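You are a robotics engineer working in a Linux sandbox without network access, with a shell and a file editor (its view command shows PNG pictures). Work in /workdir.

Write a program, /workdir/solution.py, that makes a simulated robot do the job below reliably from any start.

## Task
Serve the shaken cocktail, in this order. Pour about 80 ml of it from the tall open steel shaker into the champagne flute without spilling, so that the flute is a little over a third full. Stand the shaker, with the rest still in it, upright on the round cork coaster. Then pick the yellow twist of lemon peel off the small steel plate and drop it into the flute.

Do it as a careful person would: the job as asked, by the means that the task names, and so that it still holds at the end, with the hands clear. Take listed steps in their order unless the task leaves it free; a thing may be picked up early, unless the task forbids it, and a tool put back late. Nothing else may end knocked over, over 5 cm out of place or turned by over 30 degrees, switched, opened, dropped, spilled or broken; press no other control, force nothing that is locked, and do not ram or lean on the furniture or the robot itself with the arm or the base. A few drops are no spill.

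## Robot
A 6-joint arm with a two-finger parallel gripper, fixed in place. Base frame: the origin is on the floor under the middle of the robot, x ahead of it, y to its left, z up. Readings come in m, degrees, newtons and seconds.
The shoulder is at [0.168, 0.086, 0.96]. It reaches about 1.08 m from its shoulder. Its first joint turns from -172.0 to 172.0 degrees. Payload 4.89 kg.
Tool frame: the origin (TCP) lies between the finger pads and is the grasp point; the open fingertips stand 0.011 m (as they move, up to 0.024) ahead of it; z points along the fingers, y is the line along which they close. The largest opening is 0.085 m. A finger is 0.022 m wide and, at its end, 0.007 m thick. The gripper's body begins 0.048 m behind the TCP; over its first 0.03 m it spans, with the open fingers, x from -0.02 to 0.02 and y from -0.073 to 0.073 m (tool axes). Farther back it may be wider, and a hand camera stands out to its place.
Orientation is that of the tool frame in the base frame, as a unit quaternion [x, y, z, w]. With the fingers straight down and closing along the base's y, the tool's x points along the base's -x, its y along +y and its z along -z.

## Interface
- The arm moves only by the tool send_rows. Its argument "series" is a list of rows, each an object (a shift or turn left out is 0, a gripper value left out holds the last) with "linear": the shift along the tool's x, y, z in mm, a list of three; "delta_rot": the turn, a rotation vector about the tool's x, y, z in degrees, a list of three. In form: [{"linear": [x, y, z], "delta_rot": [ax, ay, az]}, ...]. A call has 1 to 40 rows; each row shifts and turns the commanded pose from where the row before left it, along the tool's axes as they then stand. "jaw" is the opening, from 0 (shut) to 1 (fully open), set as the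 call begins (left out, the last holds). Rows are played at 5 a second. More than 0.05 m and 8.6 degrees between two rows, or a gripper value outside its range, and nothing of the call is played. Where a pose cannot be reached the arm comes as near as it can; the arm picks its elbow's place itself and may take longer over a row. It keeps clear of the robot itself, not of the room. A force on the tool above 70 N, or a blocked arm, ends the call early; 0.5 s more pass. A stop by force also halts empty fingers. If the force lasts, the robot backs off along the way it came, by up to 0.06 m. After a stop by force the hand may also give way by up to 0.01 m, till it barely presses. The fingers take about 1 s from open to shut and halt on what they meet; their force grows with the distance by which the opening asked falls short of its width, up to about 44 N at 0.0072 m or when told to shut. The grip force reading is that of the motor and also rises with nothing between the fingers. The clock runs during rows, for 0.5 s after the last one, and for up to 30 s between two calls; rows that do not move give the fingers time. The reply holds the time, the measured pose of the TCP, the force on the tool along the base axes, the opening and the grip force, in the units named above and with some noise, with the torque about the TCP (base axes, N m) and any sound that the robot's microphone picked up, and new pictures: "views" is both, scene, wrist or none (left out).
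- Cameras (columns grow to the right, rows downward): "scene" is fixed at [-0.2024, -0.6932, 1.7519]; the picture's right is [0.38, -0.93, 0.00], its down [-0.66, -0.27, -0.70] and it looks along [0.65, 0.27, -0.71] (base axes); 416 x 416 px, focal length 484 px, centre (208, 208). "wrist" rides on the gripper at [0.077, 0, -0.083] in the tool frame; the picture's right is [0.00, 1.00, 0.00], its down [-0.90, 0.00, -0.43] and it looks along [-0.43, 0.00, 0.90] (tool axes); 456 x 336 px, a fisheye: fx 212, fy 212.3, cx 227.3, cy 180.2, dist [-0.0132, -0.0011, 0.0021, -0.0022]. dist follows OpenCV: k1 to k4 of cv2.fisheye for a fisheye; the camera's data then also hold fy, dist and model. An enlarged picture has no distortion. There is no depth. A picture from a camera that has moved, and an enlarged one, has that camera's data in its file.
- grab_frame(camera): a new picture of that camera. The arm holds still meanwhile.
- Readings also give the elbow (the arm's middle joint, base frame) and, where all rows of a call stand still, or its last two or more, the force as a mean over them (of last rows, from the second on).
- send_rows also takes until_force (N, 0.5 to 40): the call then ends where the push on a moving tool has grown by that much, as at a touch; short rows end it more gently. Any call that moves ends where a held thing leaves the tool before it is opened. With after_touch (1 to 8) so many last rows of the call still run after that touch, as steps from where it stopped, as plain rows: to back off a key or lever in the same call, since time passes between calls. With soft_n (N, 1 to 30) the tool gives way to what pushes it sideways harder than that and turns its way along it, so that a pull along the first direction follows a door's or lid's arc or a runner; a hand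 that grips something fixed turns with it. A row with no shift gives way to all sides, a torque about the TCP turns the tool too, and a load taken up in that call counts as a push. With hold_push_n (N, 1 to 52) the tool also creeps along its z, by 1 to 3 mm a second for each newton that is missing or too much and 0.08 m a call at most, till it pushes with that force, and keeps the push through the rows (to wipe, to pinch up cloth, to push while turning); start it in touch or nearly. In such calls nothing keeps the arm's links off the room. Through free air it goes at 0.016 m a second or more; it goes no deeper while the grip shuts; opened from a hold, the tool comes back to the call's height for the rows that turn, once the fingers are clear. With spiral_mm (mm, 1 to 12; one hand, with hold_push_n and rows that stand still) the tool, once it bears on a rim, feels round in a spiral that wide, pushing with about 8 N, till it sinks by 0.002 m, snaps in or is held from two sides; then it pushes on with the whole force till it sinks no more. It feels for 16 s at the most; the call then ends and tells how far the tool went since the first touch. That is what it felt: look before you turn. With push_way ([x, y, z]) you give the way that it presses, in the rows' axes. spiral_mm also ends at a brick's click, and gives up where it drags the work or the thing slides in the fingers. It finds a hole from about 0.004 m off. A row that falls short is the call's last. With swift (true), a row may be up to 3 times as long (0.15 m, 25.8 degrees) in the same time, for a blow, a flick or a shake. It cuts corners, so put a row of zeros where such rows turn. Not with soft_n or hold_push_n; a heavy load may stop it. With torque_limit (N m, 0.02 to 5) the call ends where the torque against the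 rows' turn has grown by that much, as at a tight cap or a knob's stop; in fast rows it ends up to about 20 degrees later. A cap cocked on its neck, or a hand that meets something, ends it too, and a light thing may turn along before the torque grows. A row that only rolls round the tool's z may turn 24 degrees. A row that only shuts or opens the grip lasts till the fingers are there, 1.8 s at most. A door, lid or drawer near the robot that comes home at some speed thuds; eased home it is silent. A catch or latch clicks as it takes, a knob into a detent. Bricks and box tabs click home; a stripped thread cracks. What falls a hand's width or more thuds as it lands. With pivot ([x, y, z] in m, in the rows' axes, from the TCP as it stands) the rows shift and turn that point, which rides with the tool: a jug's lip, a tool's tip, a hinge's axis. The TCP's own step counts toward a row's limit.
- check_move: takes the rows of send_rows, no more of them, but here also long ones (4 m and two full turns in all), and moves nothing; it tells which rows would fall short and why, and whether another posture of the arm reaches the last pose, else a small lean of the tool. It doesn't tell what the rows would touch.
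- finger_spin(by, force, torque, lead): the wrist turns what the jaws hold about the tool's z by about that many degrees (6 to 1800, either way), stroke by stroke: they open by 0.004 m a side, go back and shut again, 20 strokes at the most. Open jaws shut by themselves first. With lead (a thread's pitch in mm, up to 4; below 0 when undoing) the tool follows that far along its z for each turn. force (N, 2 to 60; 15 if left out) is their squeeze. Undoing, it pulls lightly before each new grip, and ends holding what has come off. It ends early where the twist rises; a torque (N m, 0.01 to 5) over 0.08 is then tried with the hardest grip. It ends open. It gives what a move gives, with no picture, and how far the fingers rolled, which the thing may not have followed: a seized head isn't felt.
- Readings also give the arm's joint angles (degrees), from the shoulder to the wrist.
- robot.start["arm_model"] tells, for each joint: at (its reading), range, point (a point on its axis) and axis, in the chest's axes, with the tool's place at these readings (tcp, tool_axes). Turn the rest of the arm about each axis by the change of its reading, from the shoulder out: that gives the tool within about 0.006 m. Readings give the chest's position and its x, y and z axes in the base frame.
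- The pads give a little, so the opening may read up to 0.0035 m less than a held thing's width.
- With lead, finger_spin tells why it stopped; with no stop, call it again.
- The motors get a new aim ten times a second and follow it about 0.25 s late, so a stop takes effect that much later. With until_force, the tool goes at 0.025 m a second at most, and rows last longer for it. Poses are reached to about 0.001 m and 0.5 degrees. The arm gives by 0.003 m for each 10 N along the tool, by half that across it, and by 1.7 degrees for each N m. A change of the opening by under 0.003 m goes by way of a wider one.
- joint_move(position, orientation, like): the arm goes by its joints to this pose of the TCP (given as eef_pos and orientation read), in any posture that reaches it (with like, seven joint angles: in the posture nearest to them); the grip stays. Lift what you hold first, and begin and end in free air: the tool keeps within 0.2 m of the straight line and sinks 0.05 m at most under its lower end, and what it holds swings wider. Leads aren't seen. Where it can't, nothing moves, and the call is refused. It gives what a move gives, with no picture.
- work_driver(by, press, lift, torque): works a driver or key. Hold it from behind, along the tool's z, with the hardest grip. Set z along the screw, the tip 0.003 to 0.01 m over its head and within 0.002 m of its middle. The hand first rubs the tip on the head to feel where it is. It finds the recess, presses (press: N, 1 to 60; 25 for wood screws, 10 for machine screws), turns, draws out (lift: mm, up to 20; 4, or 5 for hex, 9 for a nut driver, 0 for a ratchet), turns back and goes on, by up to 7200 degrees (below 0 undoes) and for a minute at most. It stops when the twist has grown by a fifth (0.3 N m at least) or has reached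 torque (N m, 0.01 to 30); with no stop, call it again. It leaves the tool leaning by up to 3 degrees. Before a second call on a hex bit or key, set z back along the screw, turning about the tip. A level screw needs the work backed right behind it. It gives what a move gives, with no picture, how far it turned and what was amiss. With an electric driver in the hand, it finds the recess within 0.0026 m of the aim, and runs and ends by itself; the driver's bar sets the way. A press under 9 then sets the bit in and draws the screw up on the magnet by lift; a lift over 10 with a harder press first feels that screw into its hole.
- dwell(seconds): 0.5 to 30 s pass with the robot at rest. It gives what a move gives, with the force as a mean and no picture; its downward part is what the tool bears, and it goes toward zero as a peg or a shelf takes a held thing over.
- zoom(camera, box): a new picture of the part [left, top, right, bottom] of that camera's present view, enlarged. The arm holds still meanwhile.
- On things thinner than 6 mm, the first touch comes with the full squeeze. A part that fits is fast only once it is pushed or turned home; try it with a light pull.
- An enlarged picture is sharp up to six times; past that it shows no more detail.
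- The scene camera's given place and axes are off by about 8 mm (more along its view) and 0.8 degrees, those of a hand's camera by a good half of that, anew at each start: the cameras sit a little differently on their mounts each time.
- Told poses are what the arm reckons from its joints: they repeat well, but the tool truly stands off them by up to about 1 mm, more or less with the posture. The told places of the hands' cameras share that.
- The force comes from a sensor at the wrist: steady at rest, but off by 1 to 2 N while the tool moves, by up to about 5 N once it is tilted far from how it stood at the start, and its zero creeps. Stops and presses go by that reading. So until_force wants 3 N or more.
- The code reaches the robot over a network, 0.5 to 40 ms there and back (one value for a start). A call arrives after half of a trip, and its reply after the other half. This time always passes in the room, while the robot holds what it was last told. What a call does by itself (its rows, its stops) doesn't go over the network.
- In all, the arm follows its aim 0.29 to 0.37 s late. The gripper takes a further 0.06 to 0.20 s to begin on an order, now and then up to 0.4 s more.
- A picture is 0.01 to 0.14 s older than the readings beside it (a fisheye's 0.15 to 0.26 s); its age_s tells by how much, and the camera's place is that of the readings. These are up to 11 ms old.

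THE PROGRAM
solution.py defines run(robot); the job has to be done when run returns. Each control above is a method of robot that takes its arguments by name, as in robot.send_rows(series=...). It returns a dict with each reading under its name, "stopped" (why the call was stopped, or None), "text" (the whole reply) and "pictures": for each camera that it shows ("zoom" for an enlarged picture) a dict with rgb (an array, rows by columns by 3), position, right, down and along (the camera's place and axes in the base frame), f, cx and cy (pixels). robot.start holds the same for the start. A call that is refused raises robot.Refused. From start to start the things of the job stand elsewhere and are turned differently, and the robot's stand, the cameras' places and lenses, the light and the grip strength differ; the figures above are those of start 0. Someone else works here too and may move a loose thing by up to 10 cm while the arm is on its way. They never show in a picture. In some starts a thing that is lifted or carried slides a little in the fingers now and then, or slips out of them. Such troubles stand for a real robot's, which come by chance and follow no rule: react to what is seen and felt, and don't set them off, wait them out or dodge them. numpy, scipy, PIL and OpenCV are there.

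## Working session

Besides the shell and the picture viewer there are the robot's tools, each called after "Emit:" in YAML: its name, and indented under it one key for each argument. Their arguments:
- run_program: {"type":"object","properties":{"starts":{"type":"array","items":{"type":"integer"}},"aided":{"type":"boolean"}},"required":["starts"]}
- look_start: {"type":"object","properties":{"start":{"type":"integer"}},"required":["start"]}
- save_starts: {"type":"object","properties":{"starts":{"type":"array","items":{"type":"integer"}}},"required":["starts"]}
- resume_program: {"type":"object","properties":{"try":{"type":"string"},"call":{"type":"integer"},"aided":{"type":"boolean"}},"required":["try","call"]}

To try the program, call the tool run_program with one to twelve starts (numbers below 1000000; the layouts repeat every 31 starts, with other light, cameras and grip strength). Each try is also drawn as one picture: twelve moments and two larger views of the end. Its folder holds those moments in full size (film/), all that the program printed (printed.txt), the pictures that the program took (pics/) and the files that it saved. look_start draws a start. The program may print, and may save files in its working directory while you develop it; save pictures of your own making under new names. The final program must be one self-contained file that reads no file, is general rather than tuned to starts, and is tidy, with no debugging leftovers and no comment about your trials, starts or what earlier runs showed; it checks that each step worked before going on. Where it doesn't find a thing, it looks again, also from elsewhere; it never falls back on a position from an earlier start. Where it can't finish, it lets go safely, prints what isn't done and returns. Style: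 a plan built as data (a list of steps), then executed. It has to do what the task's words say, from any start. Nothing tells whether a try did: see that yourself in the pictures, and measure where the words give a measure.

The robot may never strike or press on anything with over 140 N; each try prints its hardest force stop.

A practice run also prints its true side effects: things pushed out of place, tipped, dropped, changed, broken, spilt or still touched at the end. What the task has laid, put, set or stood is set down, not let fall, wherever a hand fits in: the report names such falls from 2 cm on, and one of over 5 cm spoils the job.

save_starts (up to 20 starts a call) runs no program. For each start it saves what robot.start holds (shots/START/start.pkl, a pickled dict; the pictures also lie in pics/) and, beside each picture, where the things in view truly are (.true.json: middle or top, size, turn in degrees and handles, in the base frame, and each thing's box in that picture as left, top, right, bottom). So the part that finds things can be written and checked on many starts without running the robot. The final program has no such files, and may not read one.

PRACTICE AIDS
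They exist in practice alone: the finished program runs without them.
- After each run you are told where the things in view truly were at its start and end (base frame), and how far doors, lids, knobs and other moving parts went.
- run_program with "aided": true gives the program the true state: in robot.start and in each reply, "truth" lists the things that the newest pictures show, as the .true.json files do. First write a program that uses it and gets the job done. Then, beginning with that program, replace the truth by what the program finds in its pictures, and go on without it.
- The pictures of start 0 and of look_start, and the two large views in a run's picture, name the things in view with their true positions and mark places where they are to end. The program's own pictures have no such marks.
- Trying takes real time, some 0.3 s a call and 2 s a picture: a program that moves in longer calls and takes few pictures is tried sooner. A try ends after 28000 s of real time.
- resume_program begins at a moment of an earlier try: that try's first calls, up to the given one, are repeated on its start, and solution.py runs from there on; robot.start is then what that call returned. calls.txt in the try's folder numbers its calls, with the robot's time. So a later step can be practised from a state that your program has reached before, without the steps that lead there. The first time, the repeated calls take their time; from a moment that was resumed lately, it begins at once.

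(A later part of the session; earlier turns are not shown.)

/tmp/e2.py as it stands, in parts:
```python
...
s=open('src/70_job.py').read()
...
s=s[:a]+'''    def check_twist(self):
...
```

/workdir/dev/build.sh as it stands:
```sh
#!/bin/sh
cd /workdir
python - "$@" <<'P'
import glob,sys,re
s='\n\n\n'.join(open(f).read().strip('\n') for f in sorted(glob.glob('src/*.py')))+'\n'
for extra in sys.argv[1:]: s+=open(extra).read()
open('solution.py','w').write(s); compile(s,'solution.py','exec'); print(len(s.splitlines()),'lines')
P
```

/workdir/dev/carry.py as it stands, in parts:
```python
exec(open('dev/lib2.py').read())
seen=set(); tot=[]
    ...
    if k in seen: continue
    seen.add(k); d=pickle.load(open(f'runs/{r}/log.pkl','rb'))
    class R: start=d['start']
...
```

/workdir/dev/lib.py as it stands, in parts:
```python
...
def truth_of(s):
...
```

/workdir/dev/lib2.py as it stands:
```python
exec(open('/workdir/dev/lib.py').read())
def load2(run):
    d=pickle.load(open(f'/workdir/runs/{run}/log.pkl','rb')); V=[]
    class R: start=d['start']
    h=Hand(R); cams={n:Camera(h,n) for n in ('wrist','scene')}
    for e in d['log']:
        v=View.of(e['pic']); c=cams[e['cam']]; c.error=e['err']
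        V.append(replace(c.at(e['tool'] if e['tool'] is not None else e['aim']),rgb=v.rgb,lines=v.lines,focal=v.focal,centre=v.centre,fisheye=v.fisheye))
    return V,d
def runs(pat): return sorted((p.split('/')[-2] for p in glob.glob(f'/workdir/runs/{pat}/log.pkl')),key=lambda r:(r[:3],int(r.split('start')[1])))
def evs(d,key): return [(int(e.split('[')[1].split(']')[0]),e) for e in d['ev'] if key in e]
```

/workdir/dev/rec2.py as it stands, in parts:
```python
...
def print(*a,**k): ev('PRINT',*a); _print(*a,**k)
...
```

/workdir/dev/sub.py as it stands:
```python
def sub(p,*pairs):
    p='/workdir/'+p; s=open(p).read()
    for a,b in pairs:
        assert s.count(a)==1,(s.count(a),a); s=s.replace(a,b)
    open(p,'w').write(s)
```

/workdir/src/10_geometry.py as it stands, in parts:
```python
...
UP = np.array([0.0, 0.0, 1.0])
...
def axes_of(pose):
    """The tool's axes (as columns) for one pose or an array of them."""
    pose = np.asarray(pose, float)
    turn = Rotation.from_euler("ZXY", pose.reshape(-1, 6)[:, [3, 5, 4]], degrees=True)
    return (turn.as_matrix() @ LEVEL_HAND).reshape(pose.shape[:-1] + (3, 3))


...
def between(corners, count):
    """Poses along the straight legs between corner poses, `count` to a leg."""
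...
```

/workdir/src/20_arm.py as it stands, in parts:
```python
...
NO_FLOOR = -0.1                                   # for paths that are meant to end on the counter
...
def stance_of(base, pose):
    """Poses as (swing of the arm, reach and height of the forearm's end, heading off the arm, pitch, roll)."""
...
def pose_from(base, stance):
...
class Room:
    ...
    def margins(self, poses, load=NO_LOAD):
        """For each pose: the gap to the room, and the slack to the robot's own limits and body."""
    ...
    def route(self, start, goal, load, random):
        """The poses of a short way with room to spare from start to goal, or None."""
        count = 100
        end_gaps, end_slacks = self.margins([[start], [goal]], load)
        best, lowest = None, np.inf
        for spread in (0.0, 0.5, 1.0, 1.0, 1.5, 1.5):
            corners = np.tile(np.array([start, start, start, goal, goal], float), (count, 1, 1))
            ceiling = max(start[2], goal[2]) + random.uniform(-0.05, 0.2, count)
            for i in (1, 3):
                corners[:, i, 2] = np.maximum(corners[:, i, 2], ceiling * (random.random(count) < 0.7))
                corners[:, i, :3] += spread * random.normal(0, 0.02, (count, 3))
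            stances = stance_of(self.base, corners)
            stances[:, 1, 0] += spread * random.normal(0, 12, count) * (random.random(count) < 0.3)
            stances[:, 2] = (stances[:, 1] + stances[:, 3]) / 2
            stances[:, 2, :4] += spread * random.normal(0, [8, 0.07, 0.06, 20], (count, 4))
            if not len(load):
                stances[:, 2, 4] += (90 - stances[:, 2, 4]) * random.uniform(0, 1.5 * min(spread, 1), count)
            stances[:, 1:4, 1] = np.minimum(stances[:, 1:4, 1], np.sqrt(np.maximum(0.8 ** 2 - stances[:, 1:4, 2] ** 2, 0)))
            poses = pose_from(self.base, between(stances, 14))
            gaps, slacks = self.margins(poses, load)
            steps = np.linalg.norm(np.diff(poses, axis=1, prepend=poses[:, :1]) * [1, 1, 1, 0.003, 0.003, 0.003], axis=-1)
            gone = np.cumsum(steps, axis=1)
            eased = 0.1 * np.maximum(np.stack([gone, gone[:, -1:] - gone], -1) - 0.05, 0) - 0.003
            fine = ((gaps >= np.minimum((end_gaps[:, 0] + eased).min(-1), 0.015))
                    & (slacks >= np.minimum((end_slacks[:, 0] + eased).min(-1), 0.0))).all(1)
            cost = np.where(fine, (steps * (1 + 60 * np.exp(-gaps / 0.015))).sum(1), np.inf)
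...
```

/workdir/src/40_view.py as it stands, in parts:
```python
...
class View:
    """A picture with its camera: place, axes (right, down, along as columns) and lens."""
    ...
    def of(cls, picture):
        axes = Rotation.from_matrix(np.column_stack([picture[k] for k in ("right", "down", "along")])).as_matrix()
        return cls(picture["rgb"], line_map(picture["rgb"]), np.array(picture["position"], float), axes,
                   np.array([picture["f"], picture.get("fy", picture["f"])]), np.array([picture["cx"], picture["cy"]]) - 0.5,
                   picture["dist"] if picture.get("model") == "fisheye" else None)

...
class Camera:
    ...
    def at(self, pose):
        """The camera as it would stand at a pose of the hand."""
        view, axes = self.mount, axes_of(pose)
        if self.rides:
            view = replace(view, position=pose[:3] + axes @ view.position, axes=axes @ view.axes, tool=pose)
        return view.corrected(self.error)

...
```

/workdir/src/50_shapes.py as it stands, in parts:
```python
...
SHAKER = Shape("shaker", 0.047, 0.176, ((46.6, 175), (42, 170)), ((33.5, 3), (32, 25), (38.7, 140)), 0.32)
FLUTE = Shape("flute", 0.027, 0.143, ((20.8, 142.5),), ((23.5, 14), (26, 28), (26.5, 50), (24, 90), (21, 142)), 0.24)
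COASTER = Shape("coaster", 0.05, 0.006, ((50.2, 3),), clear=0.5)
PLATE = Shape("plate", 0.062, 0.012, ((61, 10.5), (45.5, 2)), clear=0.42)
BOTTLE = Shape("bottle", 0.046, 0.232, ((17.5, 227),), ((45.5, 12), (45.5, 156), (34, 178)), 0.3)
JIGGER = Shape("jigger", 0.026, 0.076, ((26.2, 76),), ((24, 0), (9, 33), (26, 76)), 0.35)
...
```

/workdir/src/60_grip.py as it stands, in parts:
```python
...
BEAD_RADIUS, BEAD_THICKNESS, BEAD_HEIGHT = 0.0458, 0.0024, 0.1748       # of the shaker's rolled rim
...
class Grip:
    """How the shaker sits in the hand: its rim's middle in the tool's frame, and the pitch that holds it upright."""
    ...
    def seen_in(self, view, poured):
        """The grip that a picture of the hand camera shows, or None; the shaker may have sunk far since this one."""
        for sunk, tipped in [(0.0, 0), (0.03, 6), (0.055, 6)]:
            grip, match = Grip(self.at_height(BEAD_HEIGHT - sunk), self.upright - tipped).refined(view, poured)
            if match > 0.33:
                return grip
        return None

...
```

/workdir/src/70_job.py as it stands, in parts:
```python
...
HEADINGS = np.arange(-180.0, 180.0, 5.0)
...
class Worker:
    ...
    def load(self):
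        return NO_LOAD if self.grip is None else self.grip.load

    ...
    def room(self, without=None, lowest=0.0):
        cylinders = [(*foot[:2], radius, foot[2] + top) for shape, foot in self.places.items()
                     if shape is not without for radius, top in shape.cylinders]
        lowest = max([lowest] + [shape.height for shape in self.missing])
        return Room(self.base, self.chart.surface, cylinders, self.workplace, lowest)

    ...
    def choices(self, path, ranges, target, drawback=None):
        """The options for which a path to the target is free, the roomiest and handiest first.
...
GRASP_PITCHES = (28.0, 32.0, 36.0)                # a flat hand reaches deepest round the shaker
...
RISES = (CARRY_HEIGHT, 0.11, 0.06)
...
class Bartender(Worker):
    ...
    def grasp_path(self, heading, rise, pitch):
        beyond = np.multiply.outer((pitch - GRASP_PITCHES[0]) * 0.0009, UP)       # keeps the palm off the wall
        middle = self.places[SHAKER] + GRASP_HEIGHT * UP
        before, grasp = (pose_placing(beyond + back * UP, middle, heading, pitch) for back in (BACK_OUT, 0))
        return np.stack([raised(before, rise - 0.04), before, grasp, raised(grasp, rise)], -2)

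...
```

View /workdir/v/s.png

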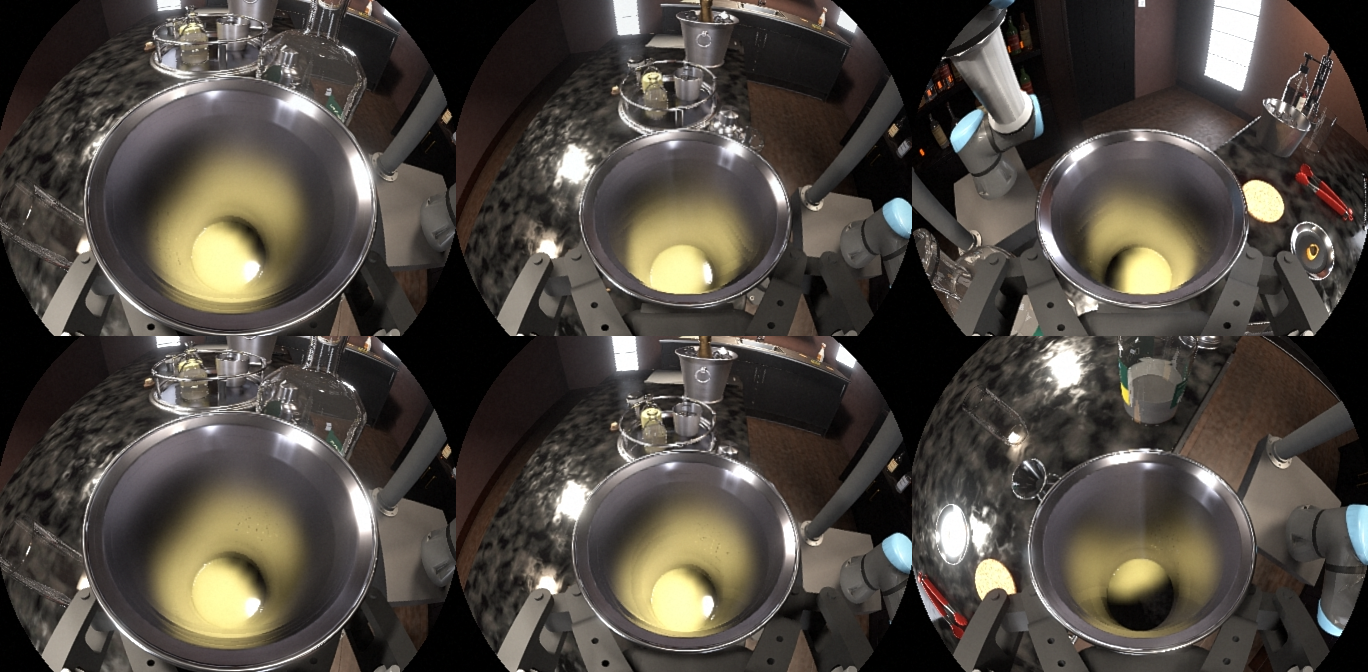

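```bash
cd /workdir; cat > dev/u1.py <<'P'
exec(open('dev/lib2.py').read())
from PIL import Image
r=[r for r in runs('029_*')+runs('030_*')+runs('020_*') if int(r.split('start')[1])%31==170%31][0]
d=pickle.load(open(f'runs/{r}/log.pkl','rb')); print(r,d['places'])
class R: start=d['start']
b=Bartender(R); T=truth_of(170); b.chart.places={s:np.append(T[s.name],0.92) for s in (SHAKER,FLUTE,COASTER,PLATE,BOTTLE,JIGGER)}; P=b.places
b.workplace=list(P.values()); print(P[SHAKER],b.base)
o=b.choices(b.grasp_path,(HEADINGS,RISES,GRASP_PITCHES),SHAKER); print(o[:12])
for hd in (-175,-170,-165):
  for pt in GRASP_PITCHES: print(hd,pt,b.room(without=SHAKER,lowest=NO_FLOOR).margins(between(b.grasp_path(hd,0.165,pt),2))[0]*1e3)
*_,grasp,lifted=b.grasp_path(-170.,0.165,32.)
home=P.pop(SHAKER); g0=Grip((home+BEAD_HEIGHT*UP-grasp[:3])@axes_of(grasp),32.)
for n in ('053','091'):
    j=json.load(open(f'runs/034_start170/pics/{n}_wrist.json')); j['rgb']=np.array(Image.open(f'runs/034_start170/pics/{n}_wrist.png').convert('RGB'))
    v=View.of(j); v=replace(b.eye.at(lifted),rgb=v.rgb,lines=v.lines,focal=v.focal,centre=v.centre,fisheye=v.fisheye)
    b.grip=g0.seen_in(v,0); print(b.grip,b.grip.height)
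    b.hand.aim=lifted
    path=partial(b.set_down_path,home)
    print(b.choices(path,(HEADINGS,RISES),SHAKER)[:24:2].T)
    for hd in (-175.,-170.,-165.): print(hd,*[x*1e3 for x in b.room(without=SHAKER,lowest=NO_FLOOR).margins(path(hd,0.165),b.load)])
P
OMP_NUM_THREADS=1 python dev/u1.py
```

```text
029_start139 {'plate': array([ 0.4701, -0.7133,  0.92  ]), 'coaster': array([ 0.4881, -0.5624,  0.92  ]), 'jigger': array([ 0.2814, -0.5443,  0.92  ]), 'bottle': array([ 0.074, -0.477,  0.92 ]), 'flute': array([ 0.2302, -0.6584,  0.92  ]), 'shaker': array([ 0.4905, -0.5618,  0.926 ])}
[ 0.199 -0.525  0.92 ] [ 0.0602 -0.0001  0.9601]
[[-170.       0.165   32.   ]
 [-175.       0.165   36.   ]
 [-170.       0.165   36.   ]
 [-180.       0.165   36.   ]
 [ 170.       0.165   32.   ]
 [ 165.       0.165   28.   ]
 [-165.       0.165   36.   ]
 [-170.       0.11    32.   ]
 [ 175.       0.165   36.   ]
 [-160.       0.165   36.   ]
 [-175.       0.11    36.   ]
 [-170.       0.11    36.   ]]
-175 28.0 [99.1159 85.1358 45.8506 39.1537 29.1914 65.8116 77.2246]
-175 32.0 [94.2126 89.2536 51.7297 41.0938 36.6603 69.1398 75.6289]
-175 36.0 [89.7844 89.7418 57.8958 43.74   42.242  70.7938 74.2075]
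-170 28.0 [90.487  90.731  46.4964 37.0805 29.5265 62.1032 75.2598]
-170 32.0 [87.0452 88.1577 52.3074 40.1612 36.2177 65.6371 74.4693]
-170 36.0 [83.9848 84.4968 58.4226 43.855  39.5464 69.1075 73.7472]
-165 28.0 [84.8915 86.5926 47.5318 35.3784 30.5319 58.5084 75.5113]
-165 32.0 [82.7802 83.7917 53.2526 38.7018 34.6006 61.9887 75.2866]
-165 36.0 [80.9221 81.4117 59.2897 42.5942 36.8089 65.4241 75.0664]
Grip(rim=array([ 0.0323,  0.0009, -0.0053]), upright=np.float64(24.25)) 0.14318934874345166
[[-105.    -115.    -110.    -115.    -110.    -115.    -120.    -125.      55.   ]
 [   0.165    0.165    0.11     0.11     0.06     0.06     0.06     0.06     0.06 ]]
-175.0 [ 50.2921  17.2038  17.2038  14.2038 -37.7633  21.6551] [-10.3441 -10.3441 -10.3441 -10.3441 -11.7492 -11.7492]
-170.0 [ 50.2921  17.2038  17.2038  14.2038 -32.1173  22.1168] [-12.3045 -12.3045 -12.3045 -12.3045 -11.6151 -11.6151]
-165.0 [ 50.2921  17.2038  17.2038  14.2038 -26.2669  23.1265] [-16.0966 -16.0966 -16.0966 -16.0966 -10.4061 -10.4061]
Grip(rim=array([ 0.0379,  0.0006, -0.0119]), upright=np.float64(30.0)) 0.13597696758486832
[[-110.    -115.    -110.    -115.    -120.    -105.    -125.    -130.    -130.      55.   ]
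 [   0.165    0.165    0.11     0.11     0.11     0.06     0.11     0.165    0.11     0.11 ]]
-175.0 [ 50.2921  17.2038  17.2038  14.2836 -36.2547  35.6158] [-1.0565 -1.0565 -1.0565 -1.0565 -4.0221 -4.0221]
-170.0 [ 50.2921  17.2038  17.2038  14.2836 -31.0943  36.0463] [-3.0116 -3.0116 -3.0116 -3.0116 -2.3697 -2.3697]
-165.0 [ 50.2921  17.2038  17.2038  14.2836 -25.6545  36.8734] [-5.8692 -5.8692 -5.8692 -5.8692 -1.7732 -1.7732]
```

```bash
cd /workdir; cat >> dev/u1.py <<'P'
    for o in b.choices(path,(HEADINGS,RISES),SHAKER)[:24:2]:
        goal=path(*o)[0]; t=time.time(); room=b.room()
        w=room.route(lifted,goal,b.load,b.hand.random)
        st=stance_of(b.base,np.array([lifted,goal]))
        g,s=room.margins(pose_from(b.base,between(st,8)),b.load)
        print(o,w is not None,round(time.time()-t,1),st[:,3].round(),(g*1e3).round(),(s*1e3).round())
P
OMP_NUM_THREADS=1 python dev/u1.py | tail -32
```

```text
-165 36.0 [80.9221 81.4117 59.2897 42.5942 36.8089 65.4241 75.0664]
Grip(rim=array([ 0.0323,  0.0009, -0.0053]), upright=np.float64(24.25)) 0.14318934874345166
[[-105.    -115.    -110.    -115.    -110.    -115.    -120.    -125.      55.   ]
 [   0.165    0.165    0.11     0.11     0.06     0.06     0.06     0.06     0.06 ]]
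-175.0 [ 50.2921  17.2038  17.2038  14.2038 -37.7633  21.6551] [-10.3441 -10.3441 -10.3441 -10.3441 -11.7492 -11.7492]
-170.0 [ 50.2921  17.2038  17.2038  14.2038 -32.1173  22.1168] [-12.3045 -12.3045 -12.3045 -12.3045 -11.6151 -11.6151]
-165.0 [ 50.2921  17.2038  17.2038  14.2038 -26.2669  23.1265] [-16.0966 -16.0966 -16.0966 -16.0966 -10.4061 -10.4061]
[-105.       0.165] False 1.7 [258. 333.] [47. 49. 46. 45. 43. 42. 41. 43. 50.] [ 0. -6. -7. -2.  7. 19. 28. 14.  3.]
[-115.       0.165] False 1.7 [258. 318.] [47. 51. 49. 48. 46. 45. 45. 46. 50.] [ 0. -5. -8. -6. -2.  5. 14. 25. 20.]
[-110.      0.11] False 1.7 [258. 326.] [47. 50. 46. 42. 37. 34. 34. 39. 35.] [ 0. -6. -7. -5.  2. 11. 23. 23. 11.]
[-115.      0.11] False 1.6 [258. 318.] [47. 51. 48. 45. 41. 38. 38. 41. 35.] [ 0. -5. -8. -6. -2.  5. 14. 25. 20.]
[-110.      0.06] False 1.7 [258. 326.] [47. 50. 46. 41. 36. 34. 34. 31. 17.] [ 0. -6. -7. -5.  2. 11. 23. 23. 11.]
[-115.      0.06] False 1.6 [258. 318.] [47. 47. 48. 45. 41. 38. 37. 28. 17.] [ 0. -5. -8. -6. -2.  5. 14. 25. 20.]
[-120.      0.06] False 1.7 [258. 311.] [47. 44. 44. 46. 45. 41. 34. 26. 17.] [ 0. -5. -8. -8. -5. -0.  7. 15. 25.]
[-125.      0.06] False 1.7 [258. 304.] [47. 42. 39. 39. 37. 34. 29. 23. 17.] [ 0. -5. -8. -9. -8. -5.  0.  7. 14.]
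[55.    0.06] False 1.7 [258. 155.] [ 47.   8. -15. -12.   1.   2.   7.  16.  17.] [ 0. -2. 12. 18. 30. 54. 81. 72. 62.]
Grip(rim=array([ 0.0379,  0.0006, -0.0119]), upright=np.float64(30.0)) 0.13597696758486832
[[-110.    -115.    -110.    -115.    -120.    -105.    -125.    -130.    -130.      55.   ]
 [   0.165    0.165    0.11     0.11     0.11     0.06     0.11     0.165    0.11     0.11 ]]
-175.0 [ 50.2921  17.2038  17.2038  14.2836 -36.2547  35.6158] [-1.0565 -1.0565 -1.0565 -1.0565 -4.0221 -4.0221]
-170.0 [ 50.2921  17.2038  17.2038  14.2836 -31.0943  36.0463] [-3.0116 -3.0116 -3.0116 -3.0116 -2.3697 -2.3697]
-165.0 [ 50.2921  17.2038  17.2038  14.2836 -25.6545  36.8734] [-5.8692 -5.8692 -5.8692 -5.8692 -1.7732 -1.7732]
[-110.       0.165] False 1.7 [258. 327.] [45. 43. 45. 46. 46. 45. 44. 46. 50.] [ 0. -4. -4. -0.  7. 17. 29. 29. 16.]
[-115.       0.165] False 1.7 [258. 319.] [45. 44. 45. 46. 46. 46. 46. 47. 50.] [ 0. -4. -5. -2.  3. 11. 21. 31. 27.]
[-110.      0.11] False 1.6 [258. 327.] [45. 43. 42. 40. 37. 35. 36. 40. 35.] [ 0. -4. -4. -0.  7. 17. 29. 29. 16.]
[-115.      0.11] False 1.7 [258. 319.] [45. 44. 43. 41. 39. 38. 38. 41. 35.] [ 0. -4. -5. -2.  3. 11. 21. 31. 27.]
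[-120.      0.11] False 1.7 [258. 312.] [45. 44. 44. 43. 42. 40. 41. 43. 35.] [ 0. -4. -5. -4.  0.  6. 14. 23. 32.]
[-105.      0.06] False 1.7 [258. 334.] [45. 42. 40. 36. 33. 32. 33. 33. 17.] [ 0. -4. -4.  2. 11. 23. 34. 19.  7.]
[-125.      0.11] False 1.7 [258. 306.] [45. 45. 45. 45. 44. 43. 43. 44. 35.] [ 0. -3. -5. -5. -2.  2.  8. 15. 22.]
[-130.       0.165] False 1.7 [258. 299.] [45. 45. 46. 47. 47. 48. 48. 49. 50.] [ 0. -3. -5. -5. -4. -1.  3.  8. 14.]
[-130.      0.11] False 1.7 [258. 299.] [45. 45. 45. 45. 45. 45. 45. 43. 35.] [ 0. -3. -5. -5. -4. -1.  3.  8. 14.]
[55.    0.11] True 1.7 [258. 155.] [ 45.   2. -16.  -9.   6.  17.  21.  29.  35.] [ 0. -1. 13. 19. 30. 54. 74. 63. 52.]
```

```bash
cd /workdir; python - <<'P'
exec(open('dev/sub.py').read())
sub('src/20_arm.py',('''            if not len(load):
                stances[:, 2, 4] += (90 - stances[:, 2, 4]) * random.uniform(0, 1.5 * min(spread, 1), count)
''','''            stances[:, 2, 4] += (90 - stances[:, 2, 4]) * random.uniform(0, tipping * min(spread, 1), count)
'''),('''        count = 100
''','''        count, tipping = 100, 0.35 if len(load) else 1.5          # an open vessel is tipped only a little
'''))
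P
OMP_NUM_THREADS=1 python dev/u1.py | tail -28 | cut -c1-60
```

```text
-175.0 [ 50.2921  17.2038  17.2038  14.2038 -37.7633  21.655
-170.0 [ 50.2921  17.2038  17.2038  14.2038 -32.1173  22.116
-165.0 [ 50.2921  17.2038  17.2038  14.2038 -26.2669  23.126
[-105.       0.165] True 0.5 [258. 333.] [47. 49. 46. 45. 43
[-115.       0.165] True 0.5 [258. 318.] [47. 51. 49. 48. 46
[-110.      0.11] True 0.5 [258. 326.] [47. 50. 46. 42. 37. 
[-115.      0.11] True 0.5 [258. 318.] [47. 51. 48. 45. 41. 
[-110.      0.06] True 0.5 [258. 326.] [47. 50. 46. 41. 36. 
[-115.      0.06] True 0.5 [258. 318.] [47. 47. 48. 45. 41. 
[-120.      0.06] True 0.5 [258. 311.] [47. 44. 44. 46. 45. 
[-125.      0.06] True 0.5 [258. 304.] [47. 42. 39. 39. 37. 
[55.    0.06] True 0.5 [258. 155.] [ 47.   8. -15. -12.   1.
Grip(rim=array([ 0.0379,  0.0006, -0.0119]), upright=np.floa
[[-110.    -115.    -110.    -115.    -120.    -105.    -125
 [   0.165    0.165    0.11     0.11     0.11     0.06     0
-175.0 [ 50.2921  17.2038  17.2038  14.2836 -36.2547  35.615
-170.0 [ 50.2921  17.2038  17.2038  14.2836 -31.0943  36.046
-165.0 [ 50.2921  17.2038  17.2038  14.2836 -25.6545  36.873
[-110.       0.165] True 0.5 [258. 327.] [45. 43. 45. 46. 46
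[-115.       0.165] True 0.5 [258. 319.] [45. 44. 45. 46. 46
[-110.      0.11] True 0.5 [258. 327.] [45. 43. 42. 40. 37. 
[-115.      0.11] True 0.5 [258. 319.] [45. 44. 43. 41. 39. 
[-120.      0.11] True 0.5 [258. 312.] [45. 44. 44. 43. 42. 
[-105.      0.06] True 0.5 [258. 334.] [45. 42. 40. 36. 33. 
[-125.      0.11] True 0.5 [258. 306.] [45. 45. 45. 45. 44. 
[-130.       0.165] True 0.5 [258. 299.] [45. 45. 46. 47. 47
[-130.      0.11] True 0.5 [258. 299.] [45. 45. 45. 45. 45. 
[55.    0.11] True 0.5 [258. 155.] [ 45.   2. -16.  -9.   6.
```

```bash
cd /workdir; grep -n "tipping" src/20_arm.py; diff <(cat old/src_034/20_arm.py) src/20_arm.py; awk 'length>120 {print FILENAME": "FNR": "length}' src/*.py | wc -l
```

```text
121:        count, tipping = 100, 0.35 if len(load) else 1.5          # an open vessel is tipped only a little
134:            stances[:, 2, 4] += (90 - stances[:, 2, 4]) * random.uniform(0, tipping * min(spread, 1), count)
121c121
<         count = 100
---
>         count, tipping = 100, 0.35 if len(load) else 1.5          # an open vessel is tipped only a little
134,135c134
<             if not len(load):
<                 stances[:, 2, 4] += (90 - stances[:, 2, 4]) * random.uniform(0, 1.5 * min(spread, 1), count)
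---
>             stances[:, 2, 4] += (90 - stances[:, 2, 4]) * random.uniform(0, tipping * min(spread, 1), count)
35
```

```bash
cd /workdir; dev/build.sh; md5sum solution.py; tail -5 solution.py
```

```text
1423 lines
df5998fd042297b721a179e2ce4f73ed  solution.py
        if not bartender.carry_out(step):
            bartender.let_go()
            print("Not done: " + "; ".join(left.aim for left in PLAN[number:]))
            return
    print(f"Served {bartender.served:.0f} ml with the twist; the shaker stands on the coaster.")
```

Emit:
run_program:
  starts: [173,174,175,176,177,178,179,180,181,182,183,184]

```text
start 173: the program ran to its end; ended at 290 s after 147 calls; force stops 0; side effects: none; picture: runs/035_start173/film.png
truly, at the start (base frame, m): cocktail shaker middle [0.402, -0.626, 1.008], turned 43.0 degrees; champagne flute middle [0.27, -0.699, 0.991], turned -123.0 degrees; coaster middle [0.552, -0.397, 0.923], turned 1.0 degrees; lemon twist middle [0.568, -0.659, 0.927], turned 0.0 degrees
truly, at the end (base frame, m): cocktail shaker middle [0.554, -0.395, 1.014], turned 46.0 degrees; champagne flute middle [0.27, -0.699, 0.991], turned -123.0 degrees; coaster middle [0.552, -0.397, 0.923], turned 1.0 degrees; jigger middle [0.381, -0.495, 0.958], turned 0.0 degrees; Ivystill gin bottle middle [0.174, -0.428, 1.036], turned 6.0 degrees; garnish plate middle [0.57, -0.655, 0.926], turned 0.0 degrees
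Served 82 ml with the twist; the shaker stands on the coaster.

start 174: the program ran to its end; ended at 312 s after 155 calls; force stops 0; side effects: none; picture: runs/035_start174/film.png
truly, at the start (base frame, m): cocktail shaker middle [0.179, -0.53, 1.008], turned -162.0 degrees; champagne flute middle [0.245, -0.647, 0.991], turned -70.0 degrees; coaster middle [0.491, -0.364, 0.923], turned -20.0 degrees; lemon twist middle [0.468, -0.609, 0.927], turned 0.0 degrees; jigger middle [0.281, -0.445, 0.958], turned 0.0 degrees; Ivystill gin bottle middle [0.074, -0.378, 1.036], turned 6.0 degrees
truly, at the end (base frame, m): cocktail shaker middle [0.492, -0.366, 1.014], turned -129.0 degrees; champagne flute middle [0.245, -0.647, 0.991], turned -70.0 degrees; coaster middle [0.491, -0.364, 0.923], turned -21.0 degrees; jigger middle [0.281, -0.445, 0.958], turned 0.0 degrees; garnish plate middle [0.47, -0.613, 0.926], turned 0.0 degrees; Ivystill gin bottle middle [0.074, -0.378, 1.036], turned 6.0 degrees; ice tongs middle [0.63, -0.588, 0.935], turned 88.0 degrees
Could not pick up the shaker: the shaker has slid far in the fingers
Could not pick up the shaker: no room for the hand at the shaker
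Could not pick up the shaker: no room for the hand at the shaker
Could not pick up the shaker: no room for the hand at the shaker
Could not pick up the shaker: no room for the hand at the shaker
Served 82 ml with the twist; the shaker stands on the coaster.

start 175: the program ran to its end; ended at 268 s after 136 calls; force stops 0; side effects: none; picture: runs/035_start175/film.png
truly, at the start (base frame, m): cocktail shaker middle [0.222, -0.525, 1.008], turned -86.0 degrees; champagne flute middle [0.36, -0.698, 0.991], turned -125.0 degrees; coaster middle [0.469, -0.394, 0.923], turned -92.0 degrees; lemon twist middle [0.518, -0.609, 0.927], turned 0.0 degrees; Ivystill gin bottle middle [0.124, -0.378, 1.036], turned 6.0 degrees; jigger middle [0.331, -0.445, 0.958], turned 0.0 degrees; shaker cap middle [-0.11, -0.378, 0.988], turned 0.0 degrees; strainer lid middle [-0.11, -0.378, 0.958], turned 0.0 degrees
truly, at the end (base frame, m): cocktail shaker middle [0.468, -0.393, 1.014], turned 24.0 degrees; champagne flute middle [0.36, -0.698, 0.991], turned -125.0 degrees; coaster middle [0.469, -0.394, 0.923], turned -93.0 degrees; jigger middle [0.331, -0.445, 0.958], turned 0.0 degrees; garnish plate middle [0.521, -0.605, 0.926], turned 0.0 degrees; ice tongs middle [0.68, -0.588, 0.935], turned 88.0 degrees; ice cube middle [0.716, -0.424, 1.007], turned -151.0 degrees; Ivystill gin bottle middle [0.124, -0.378, 1.036], turned 6.0 degrees; ice cube middle [0.714, -0.379, 1.007], turned 154.0 degrees; ice cube middle [0.722, -0.423, 0.983], turned -117.0 degrees; ice cube middle [0.713, -0.395, 0.983], turned -179.0 degrees; ice cube middle [0.745, -0.442, 0.983], turned -75.0 degrees
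Served 79 ml with the twist; the shaker stands on the coaster.

start 176: the program ran to its end; ended at 269 s after 138 calls; force stops 0; side effects: none; picture: runs/035_start176/film.png
truly, at the start (base frame, m): cocktail shaker middle [0.147, -0.612, 1.008], turned -152.0 degrees; champagne flute middle [0.303, -0.627, 0.991], turned 122.0 degrees; coaster middle [0.467, -0.505, 0.923], turned -6.0 degrees; lemon twist middle [0.468, -0.659, 0.927], turned 0.0 degrees; Ivystill gin bottle middle [0.074, -0.428, 1.036], turned 6.0 degrees; jigger middle [0.281, -0.495, 0.958], turned 0.0 degrees
truly, at the end (base frame, m): cocktail shaker middle [0.468, -0.504, 1.014], turned -132.0 degrees; champagne flute middle [0.303, -0.627, 0.991], turned 122.0 degrees; coaster middle [0.467, -0.505, 0.923], turned -6.0 degrees; ice cube middle [0.666, -0.474, 1.007], turned -151.0 degrees; ice cube middle [0.71, -0.45, 1.007], turned 30.0 degrees; ice cube middle [0.707, -0.402, 1.007], turned 92.0 degrees; ice cube middle [0.695, -0.492, 0.983], turned -75.0 degrees; ice cube middle [0.71, -0.45, 0.984], turned 0.0 degrees; jigger middle [0.281, -0.495, 0.958], turned 0.0 degrees; ice cube middle [0.727, -0.49, 0.969], turned -65.0 degrees; ice cube middle [0.75, -0.47, 0.984], turned -61.0 degrees; ice pail middle [0.71, -0.45, 0.97], turned 0.0 degrees
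Served 81 ml with the twist; the shaker stands on the coaster.

start 177: the program ran to its end; ended at 267 s after 140 calls; force stops 0; side effects: none; picture: runs/035_start177/film.png
truly, at the start (base frame, m): cocktail shaker middle [0.186, -0.679, 1.008], turned -144.0 degrees; champagne flute middle [0.395, -0.665, 0.991], turned 165.0 degrees; coaster middle [0.448, -0.432, 0.923], turned 63.0 degrees; lemon twist middle [0.518, -0.659, 0.927], turned 0.0 degrees
truly, at the end (base frame, m): cocktail shaker middle [0.449, -0.433, 1.014], turned -108.0 degrees; champagne flute middle [0.395, -0.665, 0.991], turned 165.0 degrees; coaster middle [0.448, -0.432, 0.923], turned 63.0 degrees; jigger middle [0.331, -0.495, 0.958], turned 0.0 degrees; garnish plate middle [0.52, -0.664, 0.926], turned 1.0 degrees; Ivystill gin bottle middle [0.124, -0.428, 1.036], turned 6.0 degrees
Served 80 ml with the twist; the shaker stands on the coaster.

start 178: the program ran to its end; ended at 279 s after 141 calls; force stops 0; side effects: none; picture: runs/035_start178/film.png
truly, at the start (base frame, m): cocktail shaker middle [0.165, -0.527, 1.008], turned 155.0 degrees; champagne flute middle [0.342, -0.586, 0.991], turned 92.0 degrees; coaster middle [0.538, -0.445, 0.923], turned 45.0 degrees; lemon twist middle [0.568, -0.609, 0.927], turned 0.0 degrees; Ivystill gin bottle middle [0.174, -0.378, 1.036], turned 6.0 degrees; jigger middle [0.381, -0.445, 0.958], turned 0.0 degrees; shaker cap middle [-0.06, -0.378, 0.988], turned 0.0 degrees; strainer lid middle [-0.06, -0.378, 0.958], turned 0.0 degrees; sugar syrup bottle middle [-0.109, -0.572, 0.985], turned -75.0 degrees
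truly, at the end (base frame, m): cocktail shaker middle [0.54, -0.446, 1.014], turned -161.0 degrees; champagne flute middle [0.342, -0.586, 0.991], turned 92.0 degrees; coaster middle [0.538, -0.445, 0.923], turned 45.0 degrees; jigger middle [0.381, -0.445, 0.958], turned 0.0 degrees; Ivystill gin bottle middle [0.174, -0.378, 1.036], turned 6.0 degrees; garnish plate middle [0.57, -0.614, 0.926], turned 0.0 degrees; ice cube middle [0.766, -0.424, 1.007], turned -151.0 degrees; ice cube middle [0.764, -0.379, 1.007], turned 154.0 degrees; ice cube middle [0.763, -0.395, 0.983], turned -179.0 degrees; ice tongs middle [0.73, -0.588, 0.935], turned 88.0 degrees
Served 78 ml with the twist; the shaker stands on the coaster.

start 179: the program ran to its end; ended at 264 s after 135 calls; force stops 0; side effects: none; picture: runs/035_start179/film.png
truly, at the start (base frame, m): cocktail shaker middle [0.176, -0.51, 1.008], turned -44.0 degrees; champagne flute middle [0.365, -0.47, 0.991], turned -148.0 degrees; coaster middle [0.474, -0.355, 0.923], turned -8.0 degrees; lemon twist middle [0.468, -0.609, 0.927], turned 0.0 degrees
truly, at the end (base frame, m): cocktail shaker middle [0.475, -0.355, 1.014], turned 126.0 degrees; champagne flute middle [0.365, -0.47, 0.991], turned -148.0 degrees; coaster middle [0.474, -0.355, 0.923], turned -8.0 degrees; jigger middle [0.281, -0.445, 0.958], turned 0.0 degrees; garnish plate middle [0.47, -0.608, 0.926], turned 0.0 degrees; Ivystill gin bottle middle [0.074, -0.378, 1.036], turned 6.0 degrees
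Served 76 ml with the twist; the shaker stands on the coaster.

start 180: the program ran to its end; ended at 283 s after 142 calls; force stops 0; side effects: none; picture: runs/035_start180/film.png
truly, at the start (base frame, m): cocktail shaker middle [0.046, -0.587, 1.008], turned 123.0 degrees; champagne flute middle [0.217, -0.741, 0.991], turned -89.0 degrees; coaster middle [0.4, -0.405, 0.923], turned 70.0 degrees; lemon twist middle [0.468, -0.659, 0.927], turned 0.0 degrees
truly, at the end (base frame, m): cocktail shaker middle [0.399, -0.408, 1.014], turned -136.0 degrees; champagne flute middle [0.217, -0.741, 0.991], turned -89.0 degrees; coaster middle [0.4, -0.405, 0.923], turned 70.0 degrees; jigger middle [0.281, -0.495, 0.958], turned 0.0 degrees; garnish plate middle [0.47, -0.655, 0.926], turned 0.0 degrees; Ivystill gin bottle middle [0.074, -0.428, 1.036], turned 6.0 degrees
Served 82 ml with the twist; the shaker stands on the coaster.

start 181: the program ran to its end; ended at 257 s after 135 calls; force stops 0; side effects: none; picture: runs/035_start181/film.png
truly, at the start (base frame, m): cocktail shaker middle [0.114, -0.574, 1.008], turned -125.0 degrees; champagne flute middle [0.43, -0.461, 0.991], turned -68.0 degrees; coaster middle [0.547, -0.346, 0.923], turned 86.0 degrees; lemon twist middle [0.518, -0.609, 0.927], turned 0.0 degrees; Ivystill gin bottle middle [0.124, -0.378, 1.036], turned 6.0 degrees; jigger middle [0.331, -0.445, 0.958], turned 0.0 degrees
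truly, at the end (base frame, m): cocktail shaker middle [0.546, -0.347, 1.014], turned 10.0 degrees; champagne flute middle [0.43, -0.461, 0.991], turned -68.0 degrees; coaster middle [0.547, -0.346, 0.923], turned 86.0 degrees; jigger middle [0.331, -0.445, 0.958], turned 0.0 degrees; garnish plate middle [0.52, -0.613, 0.926], turned 0.0 degrees; Ivystill gin bottle middle [0.124, -0.378, 1.036], turned 6.0 degrees
truly, parts that move: grenadine pump slides from 0 (shut) to 13 (open) mm: -0 at the start, -0 to -0 on the way, -0 at the end; glasswasher start button slides from 0 (shut) to 2 (open) mm: -0 at the start, -0 to -0 on the way, -0 at the end
Served 78 ml with the twist; the shaker stands on the coaster.

start 182: the program ran to its end; ended at 273 s after 139 calls; force stops 0; side effects: none; picture: runs/035_start182/film.png
truly, at the start (base frame, m): cocktail shaker middle [0.022, -0.526, 1.008], turned 3.0 degrees; champagne flute middle [0.183, -0.552, 0.991], turned 129.0 degrees; coaster middle [0.476, -0.377, 0.923], turned -170.0 degrees; lemon twist middle [0.468, -0.609, 0.927], turned 0.0 degrees
truly, at the end (base frame, m): cocktail shaker middle [0.483, -0.376, 1.014], turned 78.0 degrees; champagne flute middle [0.183, -0.552, 0.991], turned 129.0 degrees; coaster middle [0.476, -0.377, 0.923], turned -170.0 degrees; jigger middle [0.281, -0.445, 0.958], turned 0.0 degrees; Ivystill gin bottle middle [0.074, -0.378, 1.036], turned 6.0 degrees; garnish plate middle [0.47, -0.608, 0.926], turned 0.0 degrees; ice cube middle [0.666, -0.424, 1.007], turned -151.0 degrees
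truly, parts that move: grenadine pump slides from 0 (shut) to 13 (open) mm: -0 at the start, -0 to -0 on the way, -0 at the end
Served 82 ml with the twist; the shaker stands on the coaster.

start 183: the program ran to its end; ended at 278 s after 141 calls; force stops 0; side effects: none; picture: runs/035_start183/film.png
truly, at the start (base frame, m): cocktail shaker middle [0.15, -0.697, 1.008], turned 50.0 degrees; champagne flute middle [0.382, -0.416, 0.991], turned -7.0 degrees; coaster middle [0.542, -0.42, 0.923], turned 144.0 degrees; lemon twist middle [0.518, -0.659, 0.927], turned 0.0 degrees; Ivystill gin bottle middle [0.124, -0.428, 1.036], turned 6.0 degrees; shaker cap middle [-0.11, -0.428, 0.988], turned 0.0 degrees; sugar syrup bottle middle [-0.159, -0.622, 0.985], turned -75.0 degrees; strainer lid middle [-0.11, -0.428, 0.958], turned 0.0 degrees; ice cube middle [-0.242, -0.558, 0.99], turned -2.0 degrees; ice cube middle [-0.246, -0.54, 0.966], turned 0.0 degrees; ice cube middle [-0.284, -0.555, 0.989], turned 3.0 degrees; gallery tray middle [-0.212, -0.598, 0.963], turned 0.0 degrees; ice cube middle [-0.263, -0.571, 0.965], turned -1.0 degrees; lemon juice bottle middle [-0.252, -0.658, 0.985], turned -5.0 degrees; ice cup middle [-0.262, -0.55, 0.964], turned 0.0 degrees; ice cube middle [-0.278, -0.538, 0.966], turned 0.0 degrees
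truly, at the end (base frame, m): cocktail shaker middle [0.542, -0.418, 1.014], turned 158.0 degrees; champagne flute middle [0.382, -0.416, 0.991], turned -7.0 degrees; coaster middle [0.542, -0.421, 0.923], turned 145.0 degrees; jigger middle [0.331, -0.495, 0.958], turned 0.0 degrees; Ivystill gin bottle middle [0.124, -0.428, 1.036], turned 6.0 degrees; garnish plate middle [0.52, -0.66, 0.926], turned 0.0 degrees
Served 79 ml with the twist; the shaker stands on the coaster.

start 184: the program ran to its end; ended at 321 s after 165 calls; force stops 0; side effects: none; picture: runs/035_start184/film.png
truly, at the start (base frame, m): cocktail shaker middle [0.221, -0.571, 1.008], turned -84.0 degrees; champagne flute middle [0.345, -0.727, 0.991], turned 12.0 degrees; coaster middle [0.506, -0.465, 0.923], turned -99.0 degrees; lemon twist middle [0.568, -0.659, 0.927], turned 0.0 degrees; shaker cap middle [-0.06, -0.428, 0.988], turned 0.0 degrees; Ivystill gin bottle middle [0.174, -0.428, 1.036], turned 6.0 degrees; sugar syrup bottle middle [-0.109, -0.622, 0.985], turned -75.0 degrees; ice cube middle [-0.192, -0.558, 0.99], turned -2.0 degrees; strainer lid middle [-0.06, -0.428, 0.958], turned 0.0 degrees; ice cube middle [-0.196, -0.54, 0.966], turned 0.0 degrees; ice cube middle [-0.234, -0.555, 0.989], turned 3.0 degrees; ice cube middle [-0.213, -0.571, 0.965], turned -1.0 degrees; gallery tray middle [-0.162, -0.598, 0.963], turned 0.0 degrees; lemon juice bottle middle [-0.202, -0.658, 0.985], turned -5.0 degrees; ice cup middle [-0.212, -0.55, 0.964], turned 0.0 degrees; ice cube middle [-0.228, -0.538, 0.966], turned 0.0 degrees
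truly, at the end (base frame, m): cocktail shaker middle [0.509, -0.465, 1.014], turned -65.0 degrees; champagne flute middle [0.345, -0.727, 0.991], turned 12.0 degrees; coaster middle [0.506, -0.465, 0.923], turned -99.0 degrees; lemon twist middle [0.569, -0.658, 0.927], turned -20.0 degrees; jigger middle [0.381, -0.495, 0.958], turned 0.0 degrees
Could not drop the twist into the flute: stopped in row 9: the arm was blocked (forearm on something outside); the commanded pose is now the measured one
Could not drop the twist into the flute: stopped in row 9: the arm was blocked (forearm on something outside); the commanded pose is now the measured one
Could not drop the twist into the flute: stopped in row 9: the arm was blocked (forearm on something outside); the commanded pose is now the measured one
Could not drop the twist into the flute: stopped in row 9: the arm was blocked; the commanded pose is now the measured one
Could not drop the twist into the flute: stopped in row 9: the arm was blocked (forearm on something outside); the commanded pose is now the measured one
Not done: drop the twist into the flute; take the hand clear
```

```bash
cd /workdir; sed -n 108,170p runs/035_start184/calls.txt | tr '\n' ';'; ls runs/035_start184/film runs/035_start184/pics | tail -60 | tr '\n' ' '
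```

```text
108 218.6 s check_move;109 227.2 s send_rows;110 229.4 s send_rows;111 230.8 s dwell;112 230.8 s zoom;113 230.9 s zoom;114 231.2 s check_move;115 234.4 s send_rows;116 235.8 s dwell;117 235.8 s zoom;118 238.1 s send_rows;119 242.2 s send_rows;120 243.8 s send_rows;121 246.6 s send_rows;122 249.0 s send_rows;123 250.3 s dwell;124 251.7 s dwell;125 252.1 s check_move;126 256.5 s send_rows;127 257.8 s dwell;128 257.8 s zoom;129 260.3 s send_rows;130 262.7 s send_rows;131 264.1 s dwell;132 264.4 s check_move;133 266.1 s send_rows;134 267.4 s dwell;135 267.4 s zoom;136 270.7 s send_rows;137 272.9 s send_rows;138 274.2 s dwell;139 274.6 s check_move;140 276.2 s send_rows;141 277.6 s dwell;142 277.6 s zoom;143 280.1 s send_rows;144 282.5 s send_rows;145 283.8 s dwell;146 284.2 s check_move;147 285.8 s send_rows;148 287.1 s dwell;149 287.1 s zoom;150 289.6 s send_rows;151 292.0 s send_rows;152 293.3 s dwell;153 293.8 s check_move;154 295.4 s send_rows;155 296.7 s dwell;156 296.8 s zoom;157 299.3 s send_rows;158 301.7 s send_rows;159 302.0 s check_move;160 306.2 s send_rows;161 308.6 s send_rows;162 310.9 s send_rows;163 313.3 s send_rows;164 313.7 s check_move;165 320.9 s send_rows;054_wrist.json 054_wrist.png 061_wrist.json 061_wrist.png 062_zoom.json 062_zoom.png 069_wrist.json 069_wrist.png 070_zoom.json 070_zoom.png 074_wrist.json 074_wrist.png 078_wrist.json 078_wrist.png 079_zoom.json 079_zoom.png 083_wrist.json 083_wrist.png 084_zoom.json 084_zoom.png 088_wrist.json 088_wrist.png 089_zoom.json 089_zoom.png 093_wrist.json 093_wrist.png 094_zoom.json 094_zoom.png 100_wrist.json 100_wrist.png 106_wrist.json 106_wrist.png 107_zoom.json 107_zoom.png 113_wrist.json 113_wrist.png 115_zoom.json 115_zoom.png 117_wrist.json 117_wrist.png 128_zoom.json 128_zoom.png 129_zoom.json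 129_zoom.png 137_zoom.json 137_zoom.png 138_zoom.json 138_zoom.png 142_zoom.json 142_zoom.png 155_zoom.json 155_zoom.png 162_zoom.json 162_zoom.png 170_zoom.json 170_zoom.png 178_zoom.json 178_zoom.png 185_zoom.json 185_zoom.png 
```

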